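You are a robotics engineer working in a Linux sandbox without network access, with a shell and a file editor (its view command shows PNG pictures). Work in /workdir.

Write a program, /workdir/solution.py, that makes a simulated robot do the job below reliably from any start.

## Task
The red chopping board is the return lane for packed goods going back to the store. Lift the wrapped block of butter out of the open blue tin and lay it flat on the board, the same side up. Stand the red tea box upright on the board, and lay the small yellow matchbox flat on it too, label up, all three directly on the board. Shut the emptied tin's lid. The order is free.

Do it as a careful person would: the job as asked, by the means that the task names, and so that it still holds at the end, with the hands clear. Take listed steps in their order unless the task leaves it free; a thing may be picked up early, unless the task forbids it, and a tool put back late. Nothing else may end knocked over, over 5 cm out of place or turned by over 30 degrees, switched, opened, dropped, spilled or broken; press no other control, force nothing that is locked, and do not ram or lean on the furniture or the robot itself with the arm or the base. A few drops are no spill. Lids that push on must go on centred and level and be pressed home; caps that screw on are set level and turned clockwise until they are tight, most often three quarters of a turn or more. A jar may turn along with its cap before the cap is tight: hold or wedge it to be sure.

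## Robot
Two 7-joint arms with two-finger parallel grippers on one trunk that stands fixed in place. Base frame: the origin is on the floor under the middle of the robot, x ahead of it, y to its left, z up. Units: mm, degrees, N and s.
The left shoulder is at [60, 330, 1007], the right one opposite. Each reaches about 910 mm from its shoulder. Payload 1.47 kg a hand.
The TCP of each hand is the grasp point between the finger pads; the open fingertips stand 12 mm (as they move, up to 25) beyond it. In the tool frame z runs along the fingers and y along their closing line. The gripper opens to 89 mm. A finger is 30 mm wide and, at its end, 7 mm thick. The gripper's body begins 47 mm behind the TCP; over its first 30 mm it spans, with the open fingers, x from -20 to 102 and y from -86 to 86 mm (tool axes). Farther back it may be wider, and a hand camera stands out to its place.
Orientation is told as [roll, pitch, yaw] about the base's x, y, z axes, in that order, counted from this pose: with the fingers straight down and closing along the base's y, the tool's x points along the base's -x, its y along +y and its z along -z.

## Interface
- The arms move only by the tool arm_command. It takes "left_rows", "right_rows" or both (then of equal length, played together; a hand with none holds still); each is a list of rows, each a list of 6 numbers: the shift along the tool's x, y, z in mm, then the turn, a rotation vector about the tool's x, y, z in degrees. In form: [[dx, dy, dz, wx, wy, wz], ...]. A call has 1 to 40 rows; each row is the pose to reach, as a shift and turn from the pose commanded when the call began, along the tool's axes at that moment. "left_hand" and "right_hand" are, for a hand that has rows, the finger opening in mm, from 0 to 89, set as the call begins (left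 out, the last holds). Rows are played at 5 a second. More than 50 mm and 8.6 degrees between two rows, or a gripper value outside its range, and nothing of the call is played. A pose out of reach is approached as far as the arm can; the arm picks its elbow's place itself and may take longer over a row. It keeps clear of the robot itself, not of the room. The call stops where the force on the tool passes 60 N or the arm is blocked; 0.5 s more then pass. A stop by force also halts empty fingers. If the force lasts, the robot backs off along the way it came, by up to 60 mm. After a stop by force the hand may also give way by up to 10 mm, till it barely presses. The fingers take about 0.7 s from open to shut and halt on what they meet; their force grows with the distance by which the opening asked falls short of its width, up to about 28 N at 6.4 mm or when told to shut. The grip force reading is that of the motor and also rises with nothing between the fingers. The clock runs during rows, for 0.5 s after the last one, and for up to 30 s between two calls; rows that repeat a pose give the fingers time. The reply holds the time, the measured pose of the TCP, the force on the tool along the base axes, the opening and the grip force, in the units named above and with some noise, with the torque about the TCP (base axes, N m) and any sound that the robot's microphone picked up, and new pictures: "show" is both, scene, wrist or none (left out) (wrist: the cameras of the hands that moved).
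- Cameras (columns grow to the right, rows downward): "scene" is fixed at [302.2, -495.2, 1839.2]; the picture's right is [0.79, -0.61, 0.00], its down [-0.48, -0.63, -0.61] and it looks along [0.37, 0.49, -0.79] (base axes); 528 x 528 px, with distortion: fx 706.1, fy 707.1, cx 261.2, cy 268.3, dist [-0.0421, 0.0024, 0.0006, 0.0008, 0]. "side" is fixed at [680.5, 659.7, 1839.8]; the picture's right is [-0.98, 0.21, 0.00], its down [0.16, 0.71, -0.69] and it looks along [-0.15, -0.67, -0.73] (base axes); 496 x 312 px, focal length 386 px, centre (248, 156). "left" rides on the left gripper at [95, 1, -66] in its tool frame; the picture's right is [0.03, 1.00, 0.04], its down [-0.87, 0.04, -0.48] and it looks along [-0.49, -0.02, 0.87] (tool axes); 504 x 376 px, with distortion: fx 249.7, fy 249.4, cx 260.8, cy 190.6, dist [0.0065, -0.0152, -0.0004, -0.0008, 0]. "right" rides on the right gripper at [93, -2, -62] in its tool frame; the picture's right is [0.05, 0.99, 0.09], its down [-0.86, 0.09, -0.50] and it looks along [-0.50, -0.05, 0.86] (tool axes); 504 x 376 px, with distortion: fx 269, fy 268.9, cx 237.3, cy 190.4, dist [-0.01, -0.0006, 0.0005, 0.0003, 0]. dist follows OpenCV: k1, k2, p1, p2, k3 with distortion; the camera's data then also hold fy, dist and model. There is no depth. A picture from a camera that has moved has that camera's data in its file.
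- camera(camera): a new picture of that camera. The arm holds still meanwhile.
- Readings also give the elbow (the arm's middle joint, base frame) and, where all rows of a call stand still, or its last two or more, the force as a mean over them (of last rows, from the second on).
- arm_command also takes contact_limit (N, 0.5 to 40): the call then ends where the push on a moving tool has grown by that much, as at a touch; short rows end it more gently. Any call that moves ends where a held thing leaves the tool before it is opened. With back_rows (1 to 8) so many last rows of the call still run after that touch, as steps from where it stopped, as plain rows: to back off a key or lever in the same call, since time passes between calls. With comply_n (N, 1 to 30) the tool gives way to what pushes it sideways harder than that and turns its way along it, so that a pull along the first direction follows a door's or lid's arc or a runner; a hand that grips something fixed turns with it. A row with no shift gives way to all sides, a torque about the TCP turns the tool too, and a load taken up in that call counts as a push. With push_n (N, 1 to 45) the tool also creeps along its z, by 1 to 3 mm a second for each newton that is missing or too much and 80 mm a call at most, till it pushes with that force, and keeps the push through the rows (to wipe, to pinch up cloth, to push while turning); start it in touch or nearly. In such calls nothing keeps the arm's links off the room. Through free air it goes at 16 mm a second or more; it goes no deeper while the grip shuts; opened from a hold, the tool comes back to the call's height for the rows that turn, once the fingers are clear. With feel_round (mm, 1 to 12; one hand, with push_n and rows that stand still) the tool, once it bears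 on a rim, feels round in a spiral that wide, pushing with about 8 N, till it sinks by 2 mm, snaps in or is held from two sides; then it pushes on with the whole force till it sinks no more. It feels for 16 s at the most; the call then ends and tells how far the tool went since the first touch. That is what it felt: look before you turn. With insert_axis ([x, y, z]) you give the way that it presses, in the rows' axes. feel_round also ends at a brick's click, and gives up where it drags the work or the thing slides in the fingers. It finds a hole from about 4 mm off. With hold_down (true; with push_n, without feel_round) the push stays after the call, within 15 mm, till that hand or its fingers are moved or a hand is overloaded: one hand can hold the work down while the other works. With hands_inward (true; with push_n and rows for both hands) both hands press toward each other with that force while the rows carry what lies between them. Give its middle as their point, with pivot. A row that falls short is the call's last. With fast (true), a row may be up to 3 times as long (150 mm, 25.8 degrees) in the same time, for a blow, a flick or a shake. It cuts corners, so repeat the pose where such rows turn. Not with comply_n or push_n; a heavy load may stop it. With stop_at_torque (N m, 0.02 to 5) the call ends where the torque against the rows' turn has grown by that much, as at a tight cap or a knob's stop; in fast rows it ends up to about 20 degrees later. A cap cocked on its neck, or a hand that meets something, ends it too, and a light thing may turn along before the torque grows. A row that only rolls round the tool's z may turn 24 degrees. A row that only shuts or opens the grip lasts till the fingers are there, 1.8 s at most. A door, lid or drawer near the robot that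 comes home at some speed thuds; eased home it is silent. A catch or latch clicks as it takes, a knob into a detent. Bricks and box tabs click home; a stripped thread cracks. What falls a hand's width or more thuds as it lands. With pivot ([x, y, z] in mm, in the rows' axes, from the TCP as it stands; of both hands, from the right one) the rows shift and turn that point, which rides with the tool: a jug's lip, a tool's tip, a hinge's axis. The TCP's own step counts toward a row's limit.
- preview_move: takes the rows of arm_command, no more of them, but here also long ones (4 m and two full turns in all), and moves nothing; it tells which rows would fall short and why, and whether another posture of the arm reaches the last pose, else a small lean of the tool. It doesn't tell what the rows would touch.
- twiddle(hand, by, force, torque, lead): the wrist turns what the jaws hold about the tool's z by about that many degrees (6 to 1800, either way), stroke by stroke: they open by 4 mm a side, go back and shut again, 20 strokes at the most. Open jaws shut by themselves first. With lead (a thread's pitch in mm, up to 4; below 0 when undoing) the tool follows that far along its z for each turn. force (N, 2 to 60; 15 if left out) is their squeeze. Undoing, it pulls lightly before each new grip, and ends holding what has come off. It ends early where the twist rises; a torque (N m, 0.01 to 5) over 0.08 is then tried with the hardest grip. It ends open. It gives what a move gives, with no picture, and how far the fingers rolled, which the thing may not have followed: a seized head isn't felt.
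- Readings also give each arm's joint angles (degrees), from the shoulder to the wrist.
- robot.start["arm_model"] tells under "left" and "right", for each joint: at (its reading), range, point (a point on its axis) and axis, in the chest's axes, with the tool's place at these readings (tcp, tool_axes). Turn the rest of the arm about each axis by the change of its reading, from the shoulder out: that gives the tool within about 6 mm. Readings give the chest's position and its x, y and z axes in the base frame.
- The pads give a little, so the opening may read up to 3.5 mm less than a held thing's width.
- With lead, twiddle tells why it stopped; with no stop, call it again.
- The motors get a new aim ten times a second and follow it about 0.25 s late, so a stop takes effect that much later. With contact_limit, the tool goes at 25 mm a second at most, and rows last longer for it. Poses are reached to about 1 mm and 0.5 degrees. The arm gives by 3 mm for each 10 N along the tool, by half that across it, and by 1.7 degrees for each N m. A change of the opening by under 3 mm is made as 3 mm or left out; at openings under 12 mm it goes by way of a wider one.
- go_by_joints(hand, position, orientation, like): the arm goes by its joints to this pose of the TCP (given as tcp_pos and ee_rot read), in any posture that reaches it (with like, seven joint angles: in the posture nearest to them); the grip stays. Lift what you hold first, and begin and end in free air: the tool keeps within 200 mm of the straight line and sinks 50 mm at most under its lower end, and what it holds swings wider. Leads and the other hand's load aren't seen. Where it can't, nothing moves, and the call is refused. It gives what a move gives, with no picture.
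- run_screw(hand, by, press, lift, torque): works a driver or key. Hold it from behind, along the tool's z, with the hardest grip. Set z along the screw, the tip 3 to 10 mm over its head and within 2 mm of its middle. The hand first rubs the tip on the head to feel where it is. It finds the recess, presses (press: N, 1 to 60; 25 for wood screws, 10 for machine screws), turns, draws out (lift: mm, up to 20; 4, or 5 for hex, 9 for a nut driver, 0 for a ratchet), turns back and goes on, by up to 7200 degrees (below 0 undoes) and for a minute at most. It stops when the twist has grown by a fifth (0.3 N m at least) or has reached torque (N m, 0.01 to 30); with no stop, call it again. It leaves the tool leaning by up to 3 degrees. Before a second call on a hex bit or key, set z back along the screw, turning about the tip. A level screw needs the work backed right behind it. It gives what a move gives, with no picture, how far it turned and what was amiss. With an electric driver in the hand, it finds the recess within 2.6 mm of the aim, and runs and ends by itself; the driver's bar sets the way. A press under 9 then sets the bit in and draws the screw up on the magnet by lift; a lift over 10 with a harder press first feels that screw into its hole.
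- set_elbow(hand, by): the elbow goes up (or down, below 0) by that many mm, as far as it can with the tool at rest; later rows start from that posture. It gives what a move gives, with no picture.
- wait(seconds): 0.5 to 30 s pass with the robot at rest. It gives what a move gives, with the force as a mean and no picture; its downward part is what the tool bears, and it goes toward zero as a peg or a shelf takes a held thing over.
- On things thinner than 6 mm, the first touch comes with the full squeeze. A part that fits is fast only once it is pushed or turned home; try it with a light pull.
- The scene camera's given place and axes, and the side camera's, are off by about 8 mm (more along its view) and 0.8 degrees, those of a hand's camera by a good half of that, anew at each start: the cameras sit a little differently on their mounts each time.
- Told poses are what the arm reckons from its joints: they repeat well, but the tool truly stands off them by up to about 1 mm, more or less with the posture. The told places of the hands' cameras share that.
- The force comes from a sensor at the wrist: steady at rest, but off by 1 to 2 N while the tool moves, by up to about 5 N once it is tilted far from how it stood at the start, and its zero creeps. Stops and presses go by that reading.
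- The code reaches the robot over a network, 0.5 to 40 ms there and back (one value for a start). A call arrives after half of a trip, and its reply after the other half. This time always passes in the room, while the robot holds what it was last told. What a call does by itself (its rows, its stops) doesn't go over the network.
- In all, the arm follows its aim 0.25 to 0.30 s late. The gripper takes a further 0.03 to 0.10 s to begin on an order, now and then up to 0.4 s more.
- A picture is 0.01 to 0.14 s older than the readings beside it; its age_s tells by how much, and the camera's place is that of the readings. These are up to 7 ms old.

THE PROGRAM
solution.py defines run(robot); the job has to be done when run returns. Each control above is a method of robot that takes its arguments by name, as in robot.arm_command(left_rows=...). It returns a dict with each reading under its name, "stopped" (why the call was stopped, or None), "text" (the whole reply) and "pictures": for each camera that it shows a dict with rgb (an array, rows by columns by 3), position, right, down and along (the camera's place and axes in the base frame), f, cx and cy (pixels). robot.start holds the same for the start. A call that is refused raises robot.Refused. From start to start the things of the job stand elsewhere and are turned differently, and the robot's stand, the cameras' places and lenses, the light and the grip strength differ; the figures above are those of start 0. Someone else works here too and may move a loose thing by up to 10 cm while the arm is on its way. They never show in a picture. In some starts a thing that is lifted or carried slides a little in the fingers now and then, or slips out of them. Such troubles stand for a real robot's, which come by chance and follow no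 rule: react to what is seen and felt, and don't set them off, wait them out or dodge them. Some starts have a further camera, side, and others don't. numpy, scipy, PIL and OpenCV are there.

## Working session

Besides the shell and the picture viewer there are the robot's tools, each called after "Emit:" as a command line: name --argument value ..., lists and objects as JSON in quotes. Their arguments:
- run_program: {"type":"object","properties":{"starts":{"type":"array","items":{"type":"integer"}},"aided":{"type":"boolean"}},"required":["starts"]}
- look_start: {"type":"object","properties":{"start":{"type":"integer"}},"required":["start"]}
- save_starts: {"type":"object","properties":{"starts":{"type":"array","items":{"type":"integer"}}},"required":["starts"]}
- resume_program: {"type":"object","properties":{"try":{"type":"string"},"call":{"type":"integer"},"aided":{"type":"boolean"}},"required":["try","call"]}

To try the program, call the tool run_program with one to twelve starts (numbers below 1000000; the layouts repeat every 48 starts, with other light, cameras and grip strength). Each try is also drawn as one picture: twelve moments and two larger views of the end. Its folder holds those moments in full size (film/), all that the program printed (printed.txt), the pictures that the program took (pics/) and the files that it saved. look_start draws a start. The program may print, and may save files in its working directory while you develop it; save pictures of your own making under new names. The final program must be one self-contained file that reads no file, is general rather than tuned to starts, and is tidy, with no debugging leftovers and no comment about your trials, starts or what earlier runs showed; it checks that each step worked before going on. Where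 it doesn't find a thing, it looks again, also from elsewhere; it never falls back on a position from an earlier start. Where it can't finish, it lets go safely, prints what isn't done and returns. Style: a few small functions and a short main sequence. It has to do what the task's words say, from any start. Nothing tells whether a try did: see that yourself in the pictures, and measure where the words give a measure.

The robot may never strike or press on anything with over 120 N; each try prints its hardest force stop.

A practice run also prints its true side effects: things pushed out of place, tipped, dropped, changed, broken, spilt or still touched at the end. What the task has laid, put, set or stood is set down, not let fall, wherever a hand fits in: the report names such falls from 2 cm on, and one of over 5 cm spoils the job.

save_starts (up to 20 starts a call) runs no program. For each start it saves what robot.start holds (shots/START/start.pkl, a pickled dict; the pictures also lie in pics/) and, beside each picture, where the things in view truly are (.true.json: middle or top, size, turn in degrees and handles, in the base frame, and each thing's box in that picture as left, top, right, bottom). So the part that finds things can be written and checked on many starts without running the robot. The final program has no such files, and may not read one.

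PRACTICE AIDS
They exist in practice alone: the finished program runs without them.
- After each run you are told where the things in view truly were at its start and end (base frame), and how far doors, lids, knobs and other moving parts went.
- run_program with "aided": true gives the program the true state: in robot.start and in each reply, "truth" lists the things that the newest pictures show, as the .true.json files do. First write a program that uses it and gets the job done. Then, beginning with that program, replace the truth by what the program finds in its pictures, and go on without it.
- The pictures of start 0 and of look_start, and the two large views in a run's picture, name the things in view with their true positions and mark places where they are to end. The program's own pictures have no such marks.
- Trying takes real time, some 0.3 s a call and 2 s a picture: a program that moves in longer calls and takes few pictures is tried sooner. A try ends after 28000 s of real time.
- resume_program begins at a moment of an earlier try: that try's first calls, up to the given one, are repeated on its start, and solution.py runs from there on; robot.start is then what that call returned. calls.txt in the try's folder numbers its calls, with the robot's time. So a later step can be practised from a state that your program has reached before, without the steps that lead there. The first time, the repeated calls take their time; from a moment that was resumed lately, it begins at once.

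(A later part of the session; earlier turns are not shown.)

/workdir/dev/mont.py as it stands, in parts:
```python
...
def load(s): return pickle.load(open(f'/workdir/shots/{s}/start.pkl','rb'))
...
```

```bash
cd /workdir && cat src/f_butter.py src/g_main.py; cat dev/aided.sh; cat dev/w1.py
```

```text
# ---------------------------------------------------------------- the butter in the tin
# The hand fits round the butter only when it lies near the middle of the tin, along a diagonal,
# so a fingertip first pushes it there. A place of the butter is (x, y, turn in radians) in the
# axes of the tin, and points in those axes are complex numbers.

BUTTER, INSIDE = np.divide(SIZES["butter"][:2], 2), np.divide(SIZES["tin"][:2], 2) - WALL
SHIFTS = np.arange(-66, 67)
DIPS = [(46, 6.8, 0), (-46, 6.8, 0), *product([0], (6.8, 14), (0, 10, 20))]  # finger, depth and pitch
M=dict(f=0.2,w=0.4,g=54)


def butter_in_tin(world):
    return bool(abs(world.things["tin"].local(world.things["butter"].centre))[:2].max() < 70)


def round_butter(world):
    """The obstacles round the butter. The lid counts as thick, so that no part of the hand gets behind it."""
    lid = world.things["lid"]
    return world.obstacles("butter") + [replace(lid, centre=lid.point(-6, 0, 46), size=np.add(lid.size, [12, 0, 96]))]


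def awkwardness(places):
    """Below 1 where the fingers get round the butter."""
    askew = abs(wrap(np.degrees(places[..., 2]), 180)) - 39
    return np.hypot(np.hypot(places[..., 0], places[..., 1]) / 16, askew / 25)


def depths(places, points):
    """The points in the axes of the butter, and how deep they lie under its ends and its sides."""
    local = (points - (places[..., :1] + 1j * places[..., 1:2])) * np.exp(-1j * places[..., 2:])
    return local, BUTTER[0] - abs(local.real), BUTTER[1] - abs(local.imag)


def shove(lever, normal, depth, drag, friction):
    """How the butter gives way to a contact that reaches that deep into it and drags along it."""
    gyration=M['g']
    lever, depth, drag = lever / normal / gyration, depth.clip(0), (drag / normal).imag
    a, b = -lever.imag, lever.real
    rub = ((1 + a * a) * drag - a * b * depth) / np.maximum((1 + b * b) * depth - a * b * drag, 1e-6)
    rub = rub.clip(-friction, friction)
    push = depth / np.maximum(1 + a * (a + b * rub), 0.5)
    shift = push * (1 + 1j * rub) * normal
    return np.stack([shift.real, shift.imag, push * (a + b * rub) / gyration], -1)


def slide(places, points, step):
    """Where the butter gets to after a small step of the fingertip's points, and how far it is jammed."""
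    each, moved = np.arange(len(places)), np.zeros_like(places)
    for _ in range(3):
        now = places + moved
        local, end, side = depths(now, points)
        deepest, turn = (each, np.minimum(end, side).argmax(1)), np.exp(1j * now[:, 2])
        local, end, side = local[deepest], end[deepest], side[deepest]
        normal = -np.where(end < side, np.copysign(1, local.real), 1j * np.copysign(1, local.imag))
        contacts = [(local * turn, normal * turn, np.minimum(end, side), step, M['f'])]
        for axis, unit in enumerate((1, 1j)):
            out = np.copysign(1, now[:, axis]) * unit
            corner = (np.copysign(BUTTER[0], (out / turn).real) + 1j * np.copysign(BUTTER[1], (out / turn).imag)) * turn
            contacts.append((corner, -out, abs(now[:, axis]) + (corner / out).real - INSIDE[axis], 0, M['w']))
        for lever, normal, depth, drag, friction in contacts:
            moved += shove(lever, normal, depth, drag - moved[:, 0] - 1j * (moved[:, 1] + moved[:, 2] * lever), friction)
    return places + moved, np.minimum(end, side)


def roll_out(places, tips, count=16):
    """The places along strokes, given by the fingertip's points at both ends, up to any jam."""
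    step, found, free = (tips[:, 1] - tips[:, 0]) / count, [places], np.ones(len(places), bool)
    for number in range(1, count + 1):
        places, jam = slide(found[-1], tips[:, 0] + number * step, step[:, 0])
        free &= jam < 1.2
        found.append(np.where(free[:, None], places, found[-1]))
    return np.stack(found[1:], 1)


def dip(finger, depth, roll, pitch, heading):
    """Dips a finger below the butter's top in the middle of the tin. Returns the hand's pose, points round the
    dipped part, and which of the SHIFTS along x and along y keep the hand off the walls and the open lid.

    A finger is given as the opening with the sign of its side, or as 0 for both, shut.
    """
    pose, shape = make_pose(0 * UP, roll, pitch, heading), hand_shape(abs(finger))
    points, own = shape @ tool_axes(pose).T, shape[:, 1] * finger >= 0
    lowest = points[own, 2].min()
    pose[:3] = np.r_[-points[own & (shape[:, 2] > 22), :2].mean(0), abs(roll) / 8 - depth - lowest]
    points += pose[:3]
    wet = points[own & (points[:, 2] < 0.8)] @ [1, 1j, 0]
    corners = wet[(wet[:, None] * np.exp(-1j * np.radians(heading + np.arange(45, 360, 90)))).real.argmax(0)]
    outline = np.r_[corners, (corners + np.roll(corners, 1)) / 2]
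    height = points[:, 2] - (SIZES["tin"][2] - FLOOR - SIZES["butter"][2])
    free = np.array([abs(abs(np.unique(points[height < 3, axis].round()) + SHIFTS[:, None]) - wall).min(1) > 4.6
                     for axis, wall in enumerate(INSIDE + WALL / 2)])
    free[0] &= SHIFTS + (points[:, 0] - 0.15 * height.clip(0, 130))[height > 0].max() < INSIDE[0] - 1
    return pose, outline, free


@lru_cache(None)
def strokes():
    """Many strokes that keep off the tin: the opening, and at both ends the pose and the dipped part's outline."""
    found = []
    for (finger, depth, pitch), heading in product(DIPS, range(0, 360, 10)):
        poses, outlines, free = map(np.array, zip(*(dip(finger, depth, roll, pitch, heading) for roll in range(-28, 29, 7))))
        rolls = rng.integers(len(poses), size=(1500, 2))
        rolls = rolls[free.any(2).all(1)[rolls].all(1)]
        wishes = rng.uniform(-1, 1, (len(rolls), 2, 2)) * [[66], [45]]
        spots = (abs(wishes.cumsum(1)[..., None] - SHIFTS) + 999 * ~free[rolls]).argmin(-1)
        roll, x, y = np.int32(np.linspace(*np.dstack([rolls, spots]).swapaxes(0, 1), 9).round()).T
        shifts = SHIFTS[spots] @ [1, 1j]
        other = shifts[:, 0] + 1j * finger * np.exp(1j * np.radians(heading))  # an idle finger stays outside
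        usable = (free[roll, 0, x] & free[roll, 1, y]).all(1) & (abs(abs(np.diff(shifts)[:, 0]) - 40) < 28)
        usable &= (finger == 0) | (abs(other.real) > INSIDE[0]) | (abs(other.imag) > INSIDE[1])
        found.append((np.full(usable.sum(), abs(finger)), (poses[rolls] + SHIFTS[spots] @ np.eye(6)[:2])[usable],
                      (outlines[rolls] + shifts[..., None])[usable]))
    return [np.concatenate(part) for part in zip(*found)]


def plan_push(place, tips):
    """The stroke, and the share of it, that begins the best series of up to four pushes."""
    places, costs, firsts, best = place[None], np.zeros(1), None, (np.inf, None)
    for _ in range(4):
        state, stroke = rng.integers((len(places), len(tips)), size=(200000, 2)).T
        gap = -np.minimum(*depths(places[state], tips[stroke, 0])[1:]).max(1)
        state, stroke = np.unique(np.c_[state, stroke][(gap > 3.5) & (gap < 18)], axis=0).T
        ends = roll_out(places[state], tips[stroke])
        push, step = np.nonzero(abs((ends - places[state, None]) / [4, 4, 0.07]).max(-1) > 1)
        if len(push) == 0:
            break
        firsts = np.c_[stroke[push], (step + 1) / ends.shape[1]] if firsts is None else firsts[state[push]]
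        places = ends[push, step]
        costs = costs[state[push]] + 0.2 + 0.08 * awkwardness(places)
        order = np.argsort(costs + awkwardness(places).clip(0.45), kind="stable")
        best = min(best, (costs[order[0]] + 2 * max(awkwardness(places[order[0]]), 0.45), tuple(firsts[order[0]])))
        if best[0] < costs.min() + 1.3:
            break
        distinct = order[np.sort(np.unique(np.round(places[order] / [5, 5, 0.1]), axis=0, return_index=True)[1])[:100]]
        places, costs, firsts = places[distinct], costs[distinct], firsts[distinct]
    if best[1] is None:
        raise Trouble("no finger gets down beside the butter")
    return int(best[1][0]), best[1][1]


def push_butter(world, arm):
    tin, butter = world.things["tin"], world.things["butter"]
    openings, ends, tips = strokes()
    level = Box(np.r_[0, 0, tin.centre[2] - butter.top], 0, tin.size)
    ends = arm.unwound(carried(ends, level, tin))
    usable = arm.slack(np.concatenate([ends, shifted(ends, 85 * UP)], 1)).min(1) > 3
    usable[usable] = is_clear(ends[usable], hand_shape(46)[::20], world.obstacles("tin", "lid", "butter"), 15)
    place=np.r_[tin.local(butter.centre)[:2], np.radians(butter.yaw - tin.yaw)]
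    index, share = plan_push(place, tips[usable])
    start, end = ends[usable][index]
    way = np.linspace(start, start + share * (end - start), 10)
    rec=dict(place=place,tips=tips[usable][index],share=share,opening=openings[usable][index],way=way,tin=vars(tin),butter=vars(butter)); rec['pred']=roll_out(place[None],rec['tips'][None])[0,round(share*16)-1]; world.robot.moves.append((-1,rec))
    arm.travel(shifted(way[0], UP * 85), world.obstacles(), int(openings[usable][index]))
    rec['left']=arm.feel(way[0]); rec['p0']=arm.pose; f0=arm.read('ft_force'); rec['f']=f0*0
    if rec['left'] < 3.5:
        way[:, 2] += (arm.pose[2] - way[0, 2] + 0.5) * bool(world.readings["stopped"])
        arm.move(*way[1:], speed=4)
        rec['p1']=arm.pose; rec['f']=arm.read('ft_force')-f0
        arm.move(way[-2])
    say('   push o%d z%.0f %s %s len %.0f left %.1f F %s pred %s %.0f'%(rec['opening'],start[2]-butter.top,wrap(start[3:]-[0,0,tin.yaw]),way[-1,3:5],share*np.linalg.norm((end-start)[:2]),rec['left'],rec['f'],rec['pred'][:2],wrap(np.degrees(rec['pred'][2]),180)))
    arm.rise(85)


def butter_ways(world, arm, opening, margin):
    """Yields ways on which the fingers go down round the butter and swing it to the middle of the tin.

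    The knuckles stay near the middle all along, so at first the hand leans toward the butter.
    """
    tin, butter, obstacles = world.things["tin"], world.things["butter"], round_butter(world)
    along, depth, turn, x, y = grid(range(-9, 10, 3), (9, 12, 15, 19, 24), range(24, 49, 2), (-3, 0, 3), (-6, -3, 0, 3, 6))
    heading = tin.yaw + 180 + np.copysign(turn, wrap(butter.yaw - tin.yaw, 180))
    tips = butter.point(along, 0, butter.size[2] / 2 - depth)
    twist = abs(wrap(heading - butter.yaw, 180))
    lean = (tips - tin.point(x, y)) @ [1, 1j, 0] / np.exp(1j * np.radians(heading))
    roll, pitch, swing = np.degrees(-lean.imag / 75), np.degrees(lean.real / 75), lean.imag[:, None] * direction(heading - 90)
    ways = from_above(tips_at(tips, roll, pitch, heading, opening), 105)
    held = Box(butter.centre + swing, heading, butter.size)
    fits = (twist < opening - 54) & (inset(held, tin) > WALL - 2) & (depth > 4 + abs(lean.imag) * opening / 150)
    cost = abs(along) + twist / 3 + abs(turn - 38) / 2 + np.hypot(x, y) / 2 - depth / 2
    for _, index, way in arm.clear_ways(ways[fits], opening, obstacles + [butter], margin, cost[fits]):
        upright = tips_at((tips + swing)[fits][index], 0, *way[1, 4:], opening)
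        if arm.slack(upright) > 0 and clearance(upright, hand_shape(opening), obstacles) > margin:
            yield *way, upright


def grasp_butter(world, arm):
    """Takes hold of the butter if there is room for the hand, and returns the pose of the hold."""
    for margin, opening in product((4.5, 3), (70, 66, 76, 82)):
        for above, round_it, upright in butter_ways(world, arm, opening, margin):
            arm.travel(above, world.obstacles(), opening)
            left = arm.feel(round_it); say('   grasp m%.1f o%d %s left %.1f'%(margin,opening,wrap(round_it[3:]-[0,0,world.things['tin'].yaw]),left))
            if left > 4:
                raise Trouble("the hand met something on its way to the butter")
            arm.move(upright, speed=4)
            return close_on(world, arm, "butter")


def lift_butter(world):
    """Makes room round the butter and lifts it out of the tin. Returns the arm and the pose of its hold."""
    arm = tin_arm(world)
    for _ in range(16):
        tin = inspect_tin(world, arm)
        world.tin_home = world.tin_home or tin
        if tin.offset(place := work_place(world, arm)) > (45 if place is world.tin_home else 25):
            drag_tin(world, arm, place)
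        elif world.things["lid"].pitch < 96:
            open_lid(world, arm)
        elif (hold := grasp_butter(world, arm)) is not None:
            arm.rise(world.things["tin"].size[2] + 15)
            return arm, hold
        else:
            push_butter(world, arm)
    raise Trouble("the fingers find no room round the butter")


# ---------------------------------------------------------------- the job

def touch_board(world):
    """Finds the height of the counter by touching the board."""
    board = world.things["board"]
    y, turn = grid(range(-120, 121, 20), range(-60, 61, 20))
    ways = from_above(tips_at(board.point(-65, y, 6), 0, 35, board.yaw + turn, OPEN), 70)
    arm, way = best_arm(world, ways, world.obstacles("board", "counter"), 35, abs(y) / 20 + abs(turn) / 5)
    arm.travel(way[0], world.obstacles(), OPEN)
    if not 1 < arm.feel(shifted(way[1], -25 * UP), limit=4) < 55:
        raise Trouble("the hand did not find the top of the board")
    lowest = (arm.pose[2] + hand_shape(OPEN) @ tool_axes(arm.pose)[2]).min()
    world.counter = lowest - board.size[2]
    arm.rise(70)
    world.locate_all()


def clear_hands(world):
    """Sets down whatever is held, lets go and parks both hands."""
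    for arm in world.arms:
        with suppress(Trouble, world.robot.Refused):
            if arm.load is not None and arm.read("gripper_force") > 1:
                arm.feel(shifted(arm.pose, (world.counter + 25 - arm.pose[2]) * UP))
            if arm.load is not None or arm.read("gripper_force") > 5 and arm.read("grip_width") > 1:
                arm.grip(min(OPEN, int(arm.read("grip_width")) + 16))
            arm.load = None
            if arm.pose[2] < world.counter + 160:
                arm.retreat(min(100, world.counter + 165 - arm.pose[2]))
        with suppress(Trouble, world.robot.Refused):
            arm.park()


def attempt(world, step, *arguments):
    """Does a step; after trouble it clears the hands, looks round and tries again."""
    for _ in range(6):
        try:
            step(world, *arguments)
            return True
        except (Trouble, world.robot.Refused) as trouble:
            print(f"{step.__name__}: {trouble}")
            clear_hands(world)
            with suppress(Trouble):
                world.survey()
    return False


def left_undone(world):
    undone = [f"the {name} is not on the board" for name in GOODS if not on_board(world, name)]
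    if world.lid_limit:
        undone.append("the lid is not shut")
    if world.tin_home and np.linalg.norm(world.things["tin"].centre - world.tin_home.centre) > 40:
        undone.append("the tin is not back in its place")
    return undone


def run(robot):
    world = World(robot)
    if not (attempt(world, World.survey) and attempt(world, touch_board)):
        print("Nothing is done: the things were not found.")
        return
    for _ in range(2):
        for name in GOODS:
            attempt(world, bring_to_board, name)
        if world.lid_limit and not butter_in_tin(world):
            attempt(world, shut_lid)
        attempt(world, push_tin_back)
        clear_hands(world)
        attempt(world, World.survey)
        if not left_undone(world):
            print("Done.")
            return
    print("Not done:", "; ".join(left_undone(world)))
#!/bin/bash
cd /workdir; cat src/a_geo.py src/b_see.py src/c_arm.py src/b_world.py src/d_carry.py src/e_tin.py src/f_butter.py src/g_main.py > dev/clean.py
cat dev/clean.py dev/aid.py dev/w1.py "$@" > solution.py; python -c "import ast;ast.parse(open('solution.py').read())"

# ---- logging of the vision against the truth
LOG=open('trace.txt','w')
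def say(*a): print(*a,file=LOG,flush=True)
_loc=World.locate
def _locate(s,name,views):
    try: d=_loc(s,name,views)
    except Trouble: say('   see %s FAILED %.2f'%(name,_last[0])); raise
    b=s.things[name]; t=s.robot.box(name) if s.robot.K else None; o='   see %s #%d s%.2f moved %.0f'%(name,len(s.robot.log)-1,_last[0],d)
    if t is not None:
        e=np.linalg.norm((b.centre-t.centre)[:2]); o+=' err %s %.1f'%(b.centre-t.centre,wrap(b.yaw-t.yaw,180))
        if name=='tin': o+=' lid %.0f/%.0f'%(s.things['lid'].pitch,s.robot.box('lid').pitch)
        if e>8 or abs(wrap(b.yaw-t.yaw,180))>8: o+=' BAD'
    if name=='butter' and butter_in_tin(s): o+=' rel %s %.0f'%(s.things['tin'].local(b.centre)[:2],wrap(b.yaw-s.things['tin'].yaw,180))
    say(o); return d
World.locate=_locate
_con=consensus; _last=[0]
def consensus(*a):
    r=_con(*a); _last[0]=r[1]; return r
_fc=find_cup
def find_cup(w,v):
    r=_fc(w,v); say('   cup',r and r.centre,'%.2f'%getattr(w,'cupvotes',0)); return r
def _tr(f):
    def g(*a,**k):
        if a[0].robot.n>MAXCALLS: raise SystemExit('too long')
        r=f(*a,**k)
        if r is not False and not (r is None and f.__name__=='grasp_butter'): say(f.__name__,*[x.name if isinstance(x,Arm) else x for x in a if isinstance(x,(str,Arm))],'t=%.0f call %d'%(a[0].readings['time_s'],a[0].robot.n))
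        return r
    g.__name__=f.__name__; return g
for _n in 'touch_board pick_up put_down drag_tin open_lid push_butter centre_butter grasp_butter shut_lid push_tin_back clear_hands'.split():
    if _n in globals(): globals()[_n]=_tr(globals()[_n])
_co=close_on
def close_on(w,arm,name):
    try: return _co(w,arm,name)
    finally: say('   grip',name,arm.opening,arm.read('grip_width'),arm.read('gripper_force'))
MAXCALLS=400
_run=run
def run(robot):
    spy=Spy(robot)
    try: _run(spy)
    finally: pickle.dump(spy.log,open('log.pkl','wb')); pickle.dump(spy.moves,open('moves.pkl','wb')); print('t=%.0f calls %d'%(spy.last['time_s'],spy.n))
```

```bash
cd /workdir && cat dev/aid.py; cat dev/sub.py; cat dev/t6.py; cat dev/t9.py; cat dev/pp.py; cat dev/mv.py; ls dev; ls runs | tail -30; du -sh runs; df -h . | tail -1
```

```text
# ======== practice aid: truth instead of vision, logging
import pickle
np.set_printoptions(precision=1,suppress=True,linewidth=200)
class Spy:
    def __init__(s,robot): s.r=robot; s.start=robot.start; s.Refused=robot.Refused; s.K={}; s.log=[]; s.moves=[]; s.n=0; s.last=robot.start; s.note(robot.start,'start')
    def note(s,r,n):
        for t in r.get('truth',[]) or []: s.K[t['name']]=t
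        for c,p in (r.get('pictures') or {}).items(): s.log.append((n,c,dict(p,rgb=cv2.imencode('.jpg',np.array(p['rgb']),[1,98,cv2.IMWRITE_JPEG_SAMPLING_FACTOR,cv2.IMWRITE_JPEG_SAMPLING_FACTOR_444])[1]),r.get('truth'),dict(s.K),{k:v for k,v in s.last.items() if k.startswith(('left_','right_'))}))
        if r.get('heard'): say('   heard',r['heard'])
    def __getattr__(s,n):
        def f(**kw):
            r=getattr(s.r,n)(**kw); s.n+=1; s.note(r,n)
            if 'left_tcp_pos' in r: s.last=r; s.moves.append((s.n,{k:v for k,v in r.items() if k not in('pictures','text','truth')}))
            return r
        return f
    def fresh(s):
        for c in ('scene','side','right','left'):
            tr=s.r.camera(camera=c).get('truth',[]) or []
            for t in tr: s.K[t['name']]=t
            if {'butter','pantry tin lid'}<={t['name'] for t in tr}: return
        print('stale')
    def box(s,name):
        if name in('tin','lid'):
            L=s.K['pantry tin lid']; yaw=float(bearing(np.array(L['axis']))-90); tin=Box(np.array(L['pivot'])-65*direction(yaw)-52*UP,yaw,SIZES['tin'],name="tin")
            return tin if name=='tin' else lid_box(tin,L['now'])
        t=s.K.get({'board':'chopping board','cup':'mate cup'}.get(name,name))
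        if t is None: return None
        return Box(np.array(t['centre'],float),wrap(t['yaw'],180),SIZES[name])
    def rel(s,tag=''):
        tin,b=s.box('tin'),s.box('butter')
        print(tag,'butter',tin.local(b.centre)[:2],'%.0f'%wrap(b.yaw-tin.yaw,180),'tin',tin.centre[:2],'%.0f'%tin.yaw,'lid %.0f'%s.box('lid').pitch)
def sub(f,*pairs):
    f=f if '/' in f else '/workdir/src/'+f
    s=open(f).read()
    for a,b in pairs:
        assert s.count(a)==1,(f,a,s.count(a)); s=s.replace(a,b)
    open(f,'w').write(s)
exec(open('/workdir/dev/off.py').read())
def go(st):
    w=mkworld(st); t0=time.time(); del w.things['tea box']; arm=tin_arm(w); out=[]
    try:
        if pull_needed(w,arm)>20: w.tin_home=w.things["tin"]; drag_tin(w,arm,work_place(w,arm))
        tin=w.things['tin']; w.things['lid']=lid_box(tin,100)
        for k in range(8):
            b=w.things['butter']; out.append('(%.0f,%.0f,%.0f)'%(*tin.local(b.centre)[:2],wrap(b.yaw-tin.yaw,180)))
            inspect_tin(w,arm)
            if grasp_butter(w,arm) is not None: break
            push_butter(w,arm); r=w.robot.moves[-1][1]; p=r['pred']; out.append('o%d'%r['opening'])
            w.things['butter']=Box(tin.point(p[0],p[1],-28),tin.yaw+np.degrees(p[2]),b.size)
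    except Trouble as e: out.append('TROUBLE %s'%e)
    return ' '.join([str(st),*out,'%.0fs'%(time.time()-t0)])
with mp.Pool(2) as pool:
    for o in pool.imap(go,list(map(int,sys.argv[1:])) or [s for s in range(36) if s!=7]): print(o,flush=True)
# push plans from random places, with a differing 'true' model
exec(open('/workdir/dev/off.py').read())
if len(sys.argv)>3: DIPS=eval(sys.argv[3])
t=time.time(); F,E,T=strokes(); print([(F==f).sum() for f in (0,46)],time.time()-t)
TRUE=dict(f=float(sys.argv[1]),w=0.4,g=float(sys.argv[2])); PLAN=dict(M)
def go(p):
    p=np.array([p[0],p[1],np.radians(p[2])]); out=[]; t=time.time()
    for k in range(9):
        out.append('(%.0f,%.0f,%.0f)'%(p[0],p[1],wrap(np.degrees(p[2]),180)))
        if awkwardness(p)<0.9: break
        M.update(PLAN); i,sh=plan_push(p+rng.normal(0,1,3)*[.7,.7,.015],T); M.update(TRUE); p=roll_out(p[None],T[i][None])[0,round(sh*16)-1]; out.append(' %s%.0f,%.0f,%.0f '%('s' if F[i] else 'o' if E[i,0,2]>17.5 else 'D',*wrap(E[i,0,3:])))
    return '%d '%k+''.join(out)+' %.0fs'%(time.time()-t)
def go2(p):
    try: return go(p)
    except Trouble: return '9 %s'%(p,)
r=np.random.default_rng(1); P=[]; tin=Box(0*UP,0,SIZES['tin'])
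while len(P)<120:
    p=r.uniform([-24,-24,-90],[24,24,90])
    if np.hypot(*p[:2])<24 and inset(Box(np.r_[p[:2],0],p[2],SIZES['butter']),tin)>4: P.append(p)
with mp.Pool(2) as pool: R=pool.map(go2,P)
print(np.bincount([int(o[0]) for o in R])); print(*[o for o in R if int(o[0])>4],sep='\n')
# compact list of the pushes in a trace
import sys,re
for d in sys.argv[1:]:
    L=open(f'/workdir/runs/{d}/trace.txt').read().split('\n'); print(d); rel=''
    for i,l in enumerate(L):
        if ' rel ' in l: rel=l.split(' rel ')[1]
        if l.startswith('   push'):
            nx=[x for x in L[i:i+5] if ' rel ' in x]; t=[x for x in L[i:i+5] if 'see tin' in x]
            print(re.sub(' +',' ',' '.join([rel,'|',l[8:],'|',nx[0].split(' rel ')[1] if nx else '-', 'tin '+t[0].split('moved ')[1].split()[0]+' '+t[0].split('/')[-1] if t else ''])).replace('[ ','['))
        elif re.match('grasp|pull|open|clear',l): print(l)
import pickle,numpy as np,sys
np.set_printoptions(precision=1,suppress=True,linewidth=220)
d,h,a,b=sys.argv[1:5]
for k,r in pickle.load(open(f'/workdir/runs/{d}/moves.pkl','rb')):
    if int(a)<=k<=int(b): print(k,'%.1f'%r['time_s'],*[np.array(r[f'{h}_{x}']) for x in('tcp_pos','ee_rot','ft_force','grip_width','gripper_force')],(r.get('stopped') or '')[28:70],r.get('heard') or '')
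a.png
aid.py
aided.sh
cam.py
clean.py
data.py
e1.py
e2.py
e3.py
e4.py
e5.py
e6.py
e7.py
e8.py
e9.py
fitp.py
g1.py
g2.py
g3.py
g4.py
lib.py
logs.py
m0.png
m1.png
m2.png
mont.py
mv.py
off.py
out.sh
pp.py
show.py
src_old1
src_old2
src_old3
src_old4
stats.py
sub.py
t1.py
t2.py
t3.py
t4.py
t5.py
t6.py
t7.py
t8.py
t9.py
truth.py
v0.py
v1.py
v10.py
v11.py
v2.py
v3.py
v4.py
v5.py
v6.py
v7.py
v8.py
v9.py
w0.py
w1.py
x1.py
x2.py
x3.py
x3a.py
x4.py
x5.py
xw.py
028_start25
028_start27
029_start0
030_start27
031_start19
031_start2
032_start11
032_start2
032_start31
032_start35
033_start31
034_start31
035_start31
036_start31
037_start31
038_start31
039_start35
040_start35
041_start35
042_start11
042_start2
042_start31
042_start35
043_start35
044_start35
045_start35
046_start35
047_start35
048_start35
049_start11
1.1G	runs
/dev/vda        252G  2.6G   79G   4% /
```

View /workdir/start0/pics/000_scene.png

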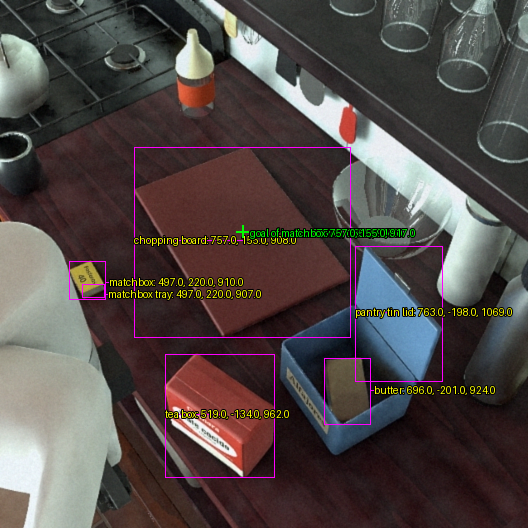

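```bash
cd /workdir && for r in 045 046 047 048; do echo == $r; head -c 2500 runs/${r}_start35/printed.txt; done; cat dev/x5.py; cat dev/off.py
```

```text
== 045
px 132.19386
52.5  52.5/2.2 52.2/2.2 52.2/2.6 52.2/1.7
52.5  52.9/2.1 52.9/1.8 52.9/2.3 52.9/2.1
52.5  52.2/2.7 52.2/2.4 52.2/2.1 52.2/2.1
52.5  52.9/1.4 52.9/2.1 52.9/1.8 52.9/2.0
52.5  52.5/1.6 52.2/2.2 52.2/2.5 52.2/1.8
52.5  52.9/1.6 52.9/1.2 52.9/1.3 52.9/1.9
  lift  52.9/2.3! 52.9/1.4 52.9/1.1 [-0.4  0.   0.4]
  width 54.2
52.5  52.9/1.5 52.9/1.5 52.9/1.5 52.9/1.3
52.5  54.8/0.1! 52.5/1.7 52.5/1.7 52.5/1.5
52.5  52.9/1.1 52.9/1.2 52.9/1.4 52.9/1.5
52.5  54.4/0.1! 52.2/1.3 52.2/0.8 52.2/1.5
52.5  52.5/1.1 52.5/1.0 52.5/0.9 52.5/0.9
52.5  52.9/1.2 52.9/1.2 52.9/1.3 52.9/1.4
  lift  52.9/0.6 52.5/1.3 52.9/0.0 [0.1 0.6 0.4]
  width 52.7
52  51.1/1.5 51.4/1.6 51.4/1.6 51.4/1.9
52  51.4/1.8 51.4/1.8 51.4/1.4 51.4/1.7
52  52.2/1.5 52.2/0.8 52.2/1.5 52.2/1.5
52  51.1/1.9 51.1/2.2 51.1/1.7 51.1/2.1
52  52.5/1.0! 52.5/1.1 52.5/0.7 52.5/0.8
52  50.0/17.5 52.5/0.3 52.5/1.2 52.5/1.1
  lift  52.9/1.9! 52.5/0.9 52.5/1.3 [-0.2 -0.2  0.8]
  width 52.6
52  52.2/1.7 52.2/0.7 52.2/0.9 52.2/0.8
52  51.1/1.4 51.1/1.1 51.1/1.5 51.4/1.3
52  51.1/2.7 51.1/2.2 51.1/2.3 51.1/1.6
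52  53.6/0.1! 51.1/1.4 51.1/1.5 51.1/1.1
52  54.0/0.0! 51.4/1.9 51.4/1.5 51.4/1.2
52  52.2/0.7 52.2/0.8 52.2/0.9 52.2/0.8
  lift  52.2/1.1! 51.4/0.6 51.4/0.9 [-0.2  0.   1.1]
  width 52.5
t=711 calls 253
== 046
free
   1.2s 58.1/0.0>58.1/0.1>58.1/0.0  |  1.2s 52.2/0.1>52.2/0.0>52.2/0.1
   0.9s 58.1/0.0>58.1/0.1>58.1/0.0  |  1.0s 52.2/0.1>52.2/0.0>52.2/0.1
   0.9s 58.1/0.1>58.1/0.0>58.1/0.0  |  1.0s 52.2/0.0>52.2/0.1>52.2/0.0
   0.9s 58.1/0.1>58.1/0.1>58.1/0.0  |  1.0s 52.2/0.1>52.2/0.1>52.2/0.0
   1.0s 58.1/0.1>58.1/0.0>58.1/0.0  |  0.9s 52.2/0.1>52.2/0.1>52.2/0.1
   1.0s 58.1/0.0>58.1/0.0>58.1/0.0  |  0.9s 52.2/0.1>52.2/0.0>52.2/0.1
   0.9s 58.1/0.0>58.1/0.1>58.1/0.0  |  1.0s 52.2/0.3>52.2/0.0>52.2/0.1
   0.9s 58.1/0.1>58.1/0.1>58.1/0.0  |  1.0s 52.2/0.1>52.2/0.1>52.2/0.1
moving
   1.3s 52.5/2.4>52.2/1.6>52.2/2.2
   1.3s 52.9/1.0>52.9/1.8>52.9/1.5
   1.3s 52.2/1.6>52.2/1.9>52.2/2.2
   1.3s 52.9/1.2>52.9/1.0>52.9/2.1
   1.3s 52.2/2.2>52.2/1.9>52.2/1.9
   1.4s 52.5/1.1>52.5/1.5>52.5/1.6
   1.3s 52.2/2.8>52.2/1.5>52.2/1.9
   1.3s 52.5/1.2>52.5/1.4>52.5/1.7
   0.7s 52.2/2.4>52.2/2.4>52.2/2.4
   1.3s 52.2/2.4>52.2/1.9>52.2/2.4
   1.3s 52.9/1.4>52.5/1.8>52.5/1.3
   1.3s 52.2/2.1>52.2/1.7>52.2/2.4
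   1.3s 52.5/1.8>52.5/1.4>52.5/1.8
   1.5s 52.2/2.0>52.2/1.9>52.2/2.3
  width 53.1
still
   0.9s 52.9/2.1>52.9/1.5>52.9/1.5
   1.5s 54.4/0.1!>52.2/1.5>52.5/1.3
   0.9s 52.5/0.9>52.5/0.9>52.9/0.7
   1.2s 52.2/1.9>52.2/1.7>52.2/1.2
   1.4s 54.4/0.2!>52.2/1.6>52.2/1.6
   0.9s 52.5/1.1>52.9/1.5>52.9/1.3
   1.4s 54.4/0.0!>52.2/1.4>52.2/2.0
   1.5s 52.9/0.1!>52.9/0.7>52.9/0.7
   1.5s 52.9/0.8!>52.9/1.1>52.9/1.5
   1.1s 51.1/1.7>51.1/2.3>51.1/2.0
   0.9s 52.5/0.5>52.5/0.5>52.5/0.4
   1.2s 51.1/1.7>51.1/1.8>51.1/1.8
   1.0s 52.9/0.9>52.9/0.9>52.9/0.7
   1.4s 52.9/0.7!>52.9/0.3>52.9/0.8
  width 52.7
t=682 calls 223
== 047
moving 51
   1.3s 50.3/5.8>50.3/5.3>50.3/5.6
   1.3s 51.4/3.3>51.4/3.2>51.4/3.4
   1.3s 51.4/2.7>51.4/2.3>51.4/2.7
   1.5s 51.4/2.7>51.4/3.3>51.4/2.7
   1.2s 51.4/2.9!>51.4/2.8>51.4/3.2
   0.7s 51.4/2.7>51.4/2.9>51.4/3.1
   1.3s 51.4/3.0>51.4/3.4>51.4/3.4
   2.1s 51.4/3.1>51.4/2.7>51.4/2.7
   2.1s 51.4/3.0>51.4/2.7>51.4/1.8
   2.3s 51.4/2.7!>51.4/3.0>51.4/3.5
  width 53.5
moving 50
   1.3s 50.7/3.9>50.7/3.9>50.7/4.1
   1.3s 51.4/0.0>49.6/2.0>49.6/2.1
   1.2s 50.0/1.7!>50.0/1.0>50.0/1.0
   1.4s 49.6/1.9>49.6/1.8>49.6/1.6
   0.7s 50.0/1.7>50.0/1.2>50.0/1.3
   1.2s 49.6/1.5!>49.6/2.3>49.6/2.1
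   1.3s 50.0/1.7>50.0/1.4>50.0/1.1
   1.3s 46.6/18.0>50.7/0.2>50.7/0.9
   1.3s 50.0/1.2>50.0/1.3>50.0/1.3
   1.3s 49.2/2.2>49.2/2.5>49.2/1.9
  width 50.8
moving 49
   2.1s 48.1/3.7>48.1/3.8>48.1/3.5
   1.3s 48.8/2.9>48.5/3.5>48.5/3.1
   1.3s 49.2/2.7>49.2/2.1>49.2/1.4
   1.3s 48.8/2.6>48.8/2.0>48.8/2.4
   0.8s 49.6/2.0>49.6/1.4>49.6/1.8
   1.4s 49.2/1.5>49.2/2.0>49.2/1.7
   1.3s 49.2/2.6>49.2/3.4>49.2/2.6
   0.7s 48.8/3.0>48.8/3.4>48.8/3.6
   0.7s 49.6/2.8>49.2/1.4>49.2/1.5
   1.5s 51.4/0.0!>49.2/1.8>49.2/2.2
  width 49.9
t=658 calls 190
== 048
short 50
   1.3s 49.2/23.5>52.2/5.7>49.6/1.8
   1.6s 50.3/1.9!>50.3/1.4>50.0/1.8
   1.3s 50.0/3.2>49.6/2.2>49.6/3.0
   0.7s 50.7/3.0>50.3/1.9>50.3/2.1
   1.3s 49.6/2.2>49.6/2.5>49.6/2.2
   1.3s 50.3/1.8>50.3/1.4>50.3/2.3
   1.3s 50.0/2.9>50.0/2.6>50.0/2.7
   1.3s 50.3/1.8!>50.3/1.2>50.3/1.7
   1.4s 50.0/2.3>49.6/2.7>49.6/1.8
   0.7s 50.7/2.9>50.3/1.5>50.3/1.3
  width 51.4
short 49
   1.3s 49.2/4.2>49.2/4.7>49.2/4.3
   1.3s 52.9/0.2>49.6/1.2>49.6/1.7
   0.7s 48.8/4.2>48.8/3.1>48.8/3.0
   1.4s 49.2/2.8>49.2/1.9>49.2/1.9
   1.3s 48.8/2.8>48.5/3.3>48.8/3.3
   0.7s 49.6/3.4>49.2/2.2>49.2/1.9
   1.3s 52.5/0.0>49.2/1.3>49.2/0.8
   0.7s 48.8/4.1>48.5/3.5>48.5/3.6
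   1.3s 49.2/1.7>49.2/2.3>49.2/2.1
   1.3s 49.2/2.5>48.8/2.3>48.8/1.7
  width 50.8
long
   3.8s 49.6/1.6>49.6/1.9>49.6/1.3
   3.9s 48.8/2.6>48.8/2.7>48.8/2.0
   4.2s 49.2/1.7>49.2/1.6>49.2/1.8
   3.9s 48.8/1.8>48.8/2.3>48.8/2.4
   3.7s 49.2/1.3>49.2/1.4>49.2/1.7
   3.8s 48.8/2.1>48.8/2.3>48.8/1.9
   3.7s 49.6/0.8>49.6/1.6>49.6/1.3
   1.5s 51.1/0.0!>48.8/2.1>48.8/1.9
   3.7s 49.2/1.9>49.2/1.2>49.2/1.8
   3.8s 48.5/1.6>48.5/2.4>48.5/1.9
t=670 calls 187
def _run(robot):
    w=World(robot); arm=w.arms[1]; arm.opening=76; ims=[]
    def shot():
        ims.append(np.array(robot.camera(camera='right')['pictures']['right']['rgb'])[...,::-1]); robot.rel(); print(arm.pose,arm.read('ft_force'),arm.read('wrist_torque')*100,arm.read('grip_width'),arm.read('gripper_force'),robot.K['butter']['tilt'])
    robot.fresh(); shot(); p=arm.pose; q=np.array([667.9,-216.3,949,0,6.6,p[5]])
    for t in (0.5,1):
        arm.move(p+(q-p)*t,speed=4); shot()
    arm.grip(56); shot()
    cv2.imwrite('m.png',np.vstack([np.hstack(ims[:2]),np.hstack(ims[2:])]))
import os; os.environ["OMP_NUM_THREADS"]=os.environ["OPENBLAS_NUM_THREADS"]="1"
import sys,time,multiprocessing as mp; sys.path.insert(0,'/workdir/dev')
from truth import *
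src=''.join(open('/workdir/src/'+f).read() for f in ('a_geo.py','b_see.py','c_arm.py','b_world.py','d_carry.py','e_tin.py','f_butter.py','g_main.py'))
open('/tmp/all.py','w').write(src)
exec(compile(src,'/tmp/all.py','exec')); exec(open('/workdir/dev/aid.py').read())
cv2.setNumThreads(1)
def say(*a): pass
class FArm(Arm):
    pose=None
    def command(s,poses,**o):
        s.pose=poses[-1].copy(); s.world.rows+=len(poses)
    def feel(s,goal,limit=3):
        d=20 if s.load is not None else 0
        s.pose=shifted(goal,UP*d); return d
    def read(s,k): return {'grip_width':s.opening+2,'gripper_force':10,'ft_force':np.zeros(3)}[k]
    def look(s): return None
def mkworld(s):
    class R: pass
    r=R(); r.start=load(s); r.Refused=KeyError; r.start['truth']=list(truth(s).values()); spy=Spy(r); w=World(spy)
    for n in ('board','tin','lid','butter','tea box','matchbox','cup'):
        if spy.box(n) is not None: w.things[n]=spy.box(n)
    b=w.things['board']; b.yaw=w.things['tin'].yaw+wrap(b.yaw-w.things['tin'].yaw,180)
    w.counter=b.centre[2]-6; w.rows=0; poses=[a.pose for a in w.arms]
    w.arms=[FArm(w,'left'),FArm(w,'right')]
    for a,p in zip(w.arms,poses): a.pose=p
    w.locate=lambda *a:0; w.views=[View(p) for p in r.start['pictures'].values()]; w.locate_all(); w.views=[]
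    return w
```

```bash
cd /workdir && grep -H "grip butter" runs/*/trace.txt | sed 's/runs\///; s/\/trace.txt://' | awk '{printf "%s %s %s %s | ", $1,$4,$5,$6} END{print ""}'; echo; grep -H "grip matchbox" runs/*/trace.txt | sed 's/runs\///; s/\/trace.txt://' | awk '{printf "%s %s %s %s | ", $1,$4,$5,$6} END{print ""}'; echo; grep -H "grip tea box" runs/*/trace.txt | sed 's/runs\///; s/\/trace.txt://' | awk '{printf "%s %s %s %s | ", $1,$5,$6,$7} END{print ""}'; head -3 runs/045_start35/calls.txt; cat dev/x4.py; ls runs/045_start35
```

```text
032_start11 52 56.8 16.1 | 032_start11 52 53.2 5.1 | 032_start31 51 52.0 4.3 | 032_start31 50 52.0 4.7 | 032_start31 52 54.4 6.2 | 032_start31 52 54.4 5.9 | 032_start35 52 50.7 5.0 | 032_start35 51 51.4 2.4 | 042_start11 52 57.5 24.4 | 042_start11 52 61.2 23.6 | 042_start11 52 58.4 23.2 | 042_start11 52 59.2 24.1 | 042_start2 52 54.0 4.7 | 042_start2 52 53.5 7.4 | 042_start31 49 51.7 5.3 | 042_start35 51 50.3 6.9 | 042_start35 47 48.1 4.0 | 042_start35 47 46.6 2.6 | 042_start35 47 46.6 3.0 | 042_start35 47 46.2 3.9 | 042_start35 47 46.6 2.4 | 

031_start19 35 38.0 18.4 | 031_start2 35 37.9 18.8 | 032_start11 35 37.9 19.2 | 032_start2 35 37.9 18.9 | 032_start31 35 38.1 4.9 | 032_start35 52 54.8 17.7 | 042_start11 35 37.9 18.0 | 042_start2 35 37.9 18.2 | 042_start31 35 38.1 5.7 | 042_start31 35 38.1 5.9 | 042_start31 35 38.1 19.4 | 042_start35 52 54.8 17.5 | 

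031_start19 67 69.2 7.5 | 031_start2 67 70.0 9.6 | 032_start11 67 69.2 7.0 | 032_start2 67 70.0 9.4 | 032_start31 66 68.3 5.6 | 032_start35 67 69.2 8.5 | 042_start11 67 68.7 7.5 | 042_start2 67 70.0 10.1 | 042_start31 66 68.3 5.4 | 042_start35 67 68.8 9.7 | 
1 0.0 s camera
2 0.1 s camera
3 0.1 s camera
def one(arm,o,poses):
    t=arm.world.readings['time_s']; arm.opening=o; arm.command(np.array(poses),**{arm.name+'_hand':o})
    s='%.1fs %.1f/%.1f'%(arm.world.readings['time_s']-t,arm.read('grip_width'),arm.read('gripper_force'))+('!' if arm.world.readings.get('stopped') else '')
    for _ in range(2):
        arm.world.readings=arm.robot.wait(seconds=0.5); s+='>%.1f/%.1f'%(arm.read('grip_width'),arm.read('gripper_force'))
    return s
def _run(robot):
    w=World(robot); arm=w.arms[0]; arm.opening=77; p0=arm.pose; r=w.arms[1]
    print('free'); 
    for i in range(8): print('  ',one(r,58,[r.pose]),' | ',one(r,52,[r.pose]))
    w0=bwidth(robot,'left')
    print('moving')
    for i in range(14): one(arm,58,[p0]); print('  ',one(arm,52.5,[shifted(p0,UP*1.5)]))
    arm.grip(77); robot.wait(seconds=2); print('  width %.1f'%(54*bwidth(robot,'left')/w0))
    print('still')
    for i in range(14): one(arm,58,[p0]); print('  ',one(arm,52.5,[arm.pose]))
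    arm.grip(77); robot.wait(seconds=2); print('  width %.1f'%(54*bwidth(robot,'left')/w0))
calls.txt
film
film.png
log.pkl
moves.pkl
pics
printed.txt
solution.py
trace.txt
```

```bash
cd /workdir && cat runs/03[12]*/trace.txt runs/042*/trace.txt | grep -o "lid [0-9]*/[0-9]*" | sort | uniq -c | sort -k3 -t' ' | awk '{printf "%s×%s ", $3,$1}'; echo; cat dev/t3.py; grep -n "put_down\|pick_up\|grasp_butter" runs/042_start35/trace.txt | head -20; python - <<'E'
import json,glob
for s in range(36):
    f=glob.glob(f'/workdir/shots/{s}/pics/*scene*.true.json')
    if f:
        d=json.load(open(f[0])); d=d if isinstance(d,list) else d.get('things',d)
        for t in d:
            if t['name']=='pantry tin lid': print(s,round(t['now']),t.get('range'),end=' | ')
E
```

```text
100/98×1 101/105×1 102/102×1 102/87×1 104/105×1 105/87×1 105/98×1 47/×1 73/87×1 77/87×1 82/87×1 86/87×1 92/103×1 92/104×1 93/103×1 93/105×1 95/105×1 96/103×1 96/105×1 97/103×1 100/105×2 101/100×2 105/104×2 71/87×2 72/80×2 72/87×2 83/101×2 83/87×2 84/87×2 89/105×2 90/87×2 92/101×2 94/103×2 95/103×2 98/105×2 99/102×2 99/104×2 103/103×3 103/105×3 105/101×3 46/×3 85/87×3 88/87×3 94/98×3 97/105×3 97/98×3 105/100×4 5/×4 69/80×4 70/80×4 80/80×4 96/98×4 99/98×4 105/103×5 89/87×5 95/98×5 98/103×5 103/101×6 98/98×6 103/100×10 104/103×12 102/100×18 0/×24 102/101×30 105/105×144 
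# kinematic dry run of the plans on the saved layouts
exec(open('/workdir/dev/off.py').read())
_pd=put_down; out=[]
def put_down(world,arm,name,hold,h):
    _pd(world,arm,name,hold,h); out.append('%s:%s%.0f%s'%(name[0],arm.name[0].upper(),hold[4],np.round(world.things['board'].local(world.things[name].centre)[:2]).astype(int)))
_c=FArm.command
def cmd(s,poses,**o):
    _c(s,poses,**o); wr=s.wrist(poses); s.minx=min(getattr(s,'minx',999),wr[:,0].min())
FArm.command=cmd
def go(st):
    w=mkworld(st); t0=time.time(); out.clear(); out.append('yaw %.0f'%w.things['tin'].yaw)
    try:
        tin=w.things['tin']; b=w.things['butter']; w.things['butter']=Box(tin.point(0,0,-28),tin.yaw+np.copysign(39,wrap(b.yaw-tin.yaw,180)),b.size)
        for n in ('tea box','matchbox','butter'): step=n; bring_to_board(w,n)
        out.append('pull %.0f'%np.linalg.norm(w.things['tin'].centre-w.tin_home.centre))
        step='lid'; shut_lid(w); step='back'; push_tin_back(w); step='park'
        for a in w.arms: a.park()
    except Trouble as e: out.append('TROUBLE %s %s'%(step,e))
    return ' '.join([str(st),*out,'rows %d minx %s %.0fs'%(w.rows,[int(getattr(a,'minx',999)) for a in w.arms],time.time()-t0)])
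with mp.Pool(2) as pool:
    for o in pool.imap(go,list(map(int,sys.argv[1:])) or [s for s in range(36) if s!=7]): print(o,flush=True)
21:pick_up tea box t=89 call 31
23:put_down left tea box t=99 call 37
27:pick_up matchbox t=116 call 46
29:put_down left matchbox t=130 call 53
83:grasp_butter right t=401 call 163
85:put_down right butter t=424 call 173
0 89 None | 1 104 None | 2 87 None | 3 80 None | 4 89 None | 5 78 None | 6 99 None | 8 81 None | 9 77 None | 10 100 None | 11 87 None | 12 81 None | 13 81 None | 14 93 None | 15 92 None | 16 82 None | 17 97 None | 18 80 None | 19 104 None | 20 98 None | 21 100 None | 22 89 None | 23 85 None | 24 85 None | 25 104 None | 26 102 None | 27 103 None | 28 85 None | 29 81 None | 30 96 None | 31 80 None | 32 85 None | 33 85 None | 34 98 None | 35 98 None | 
```

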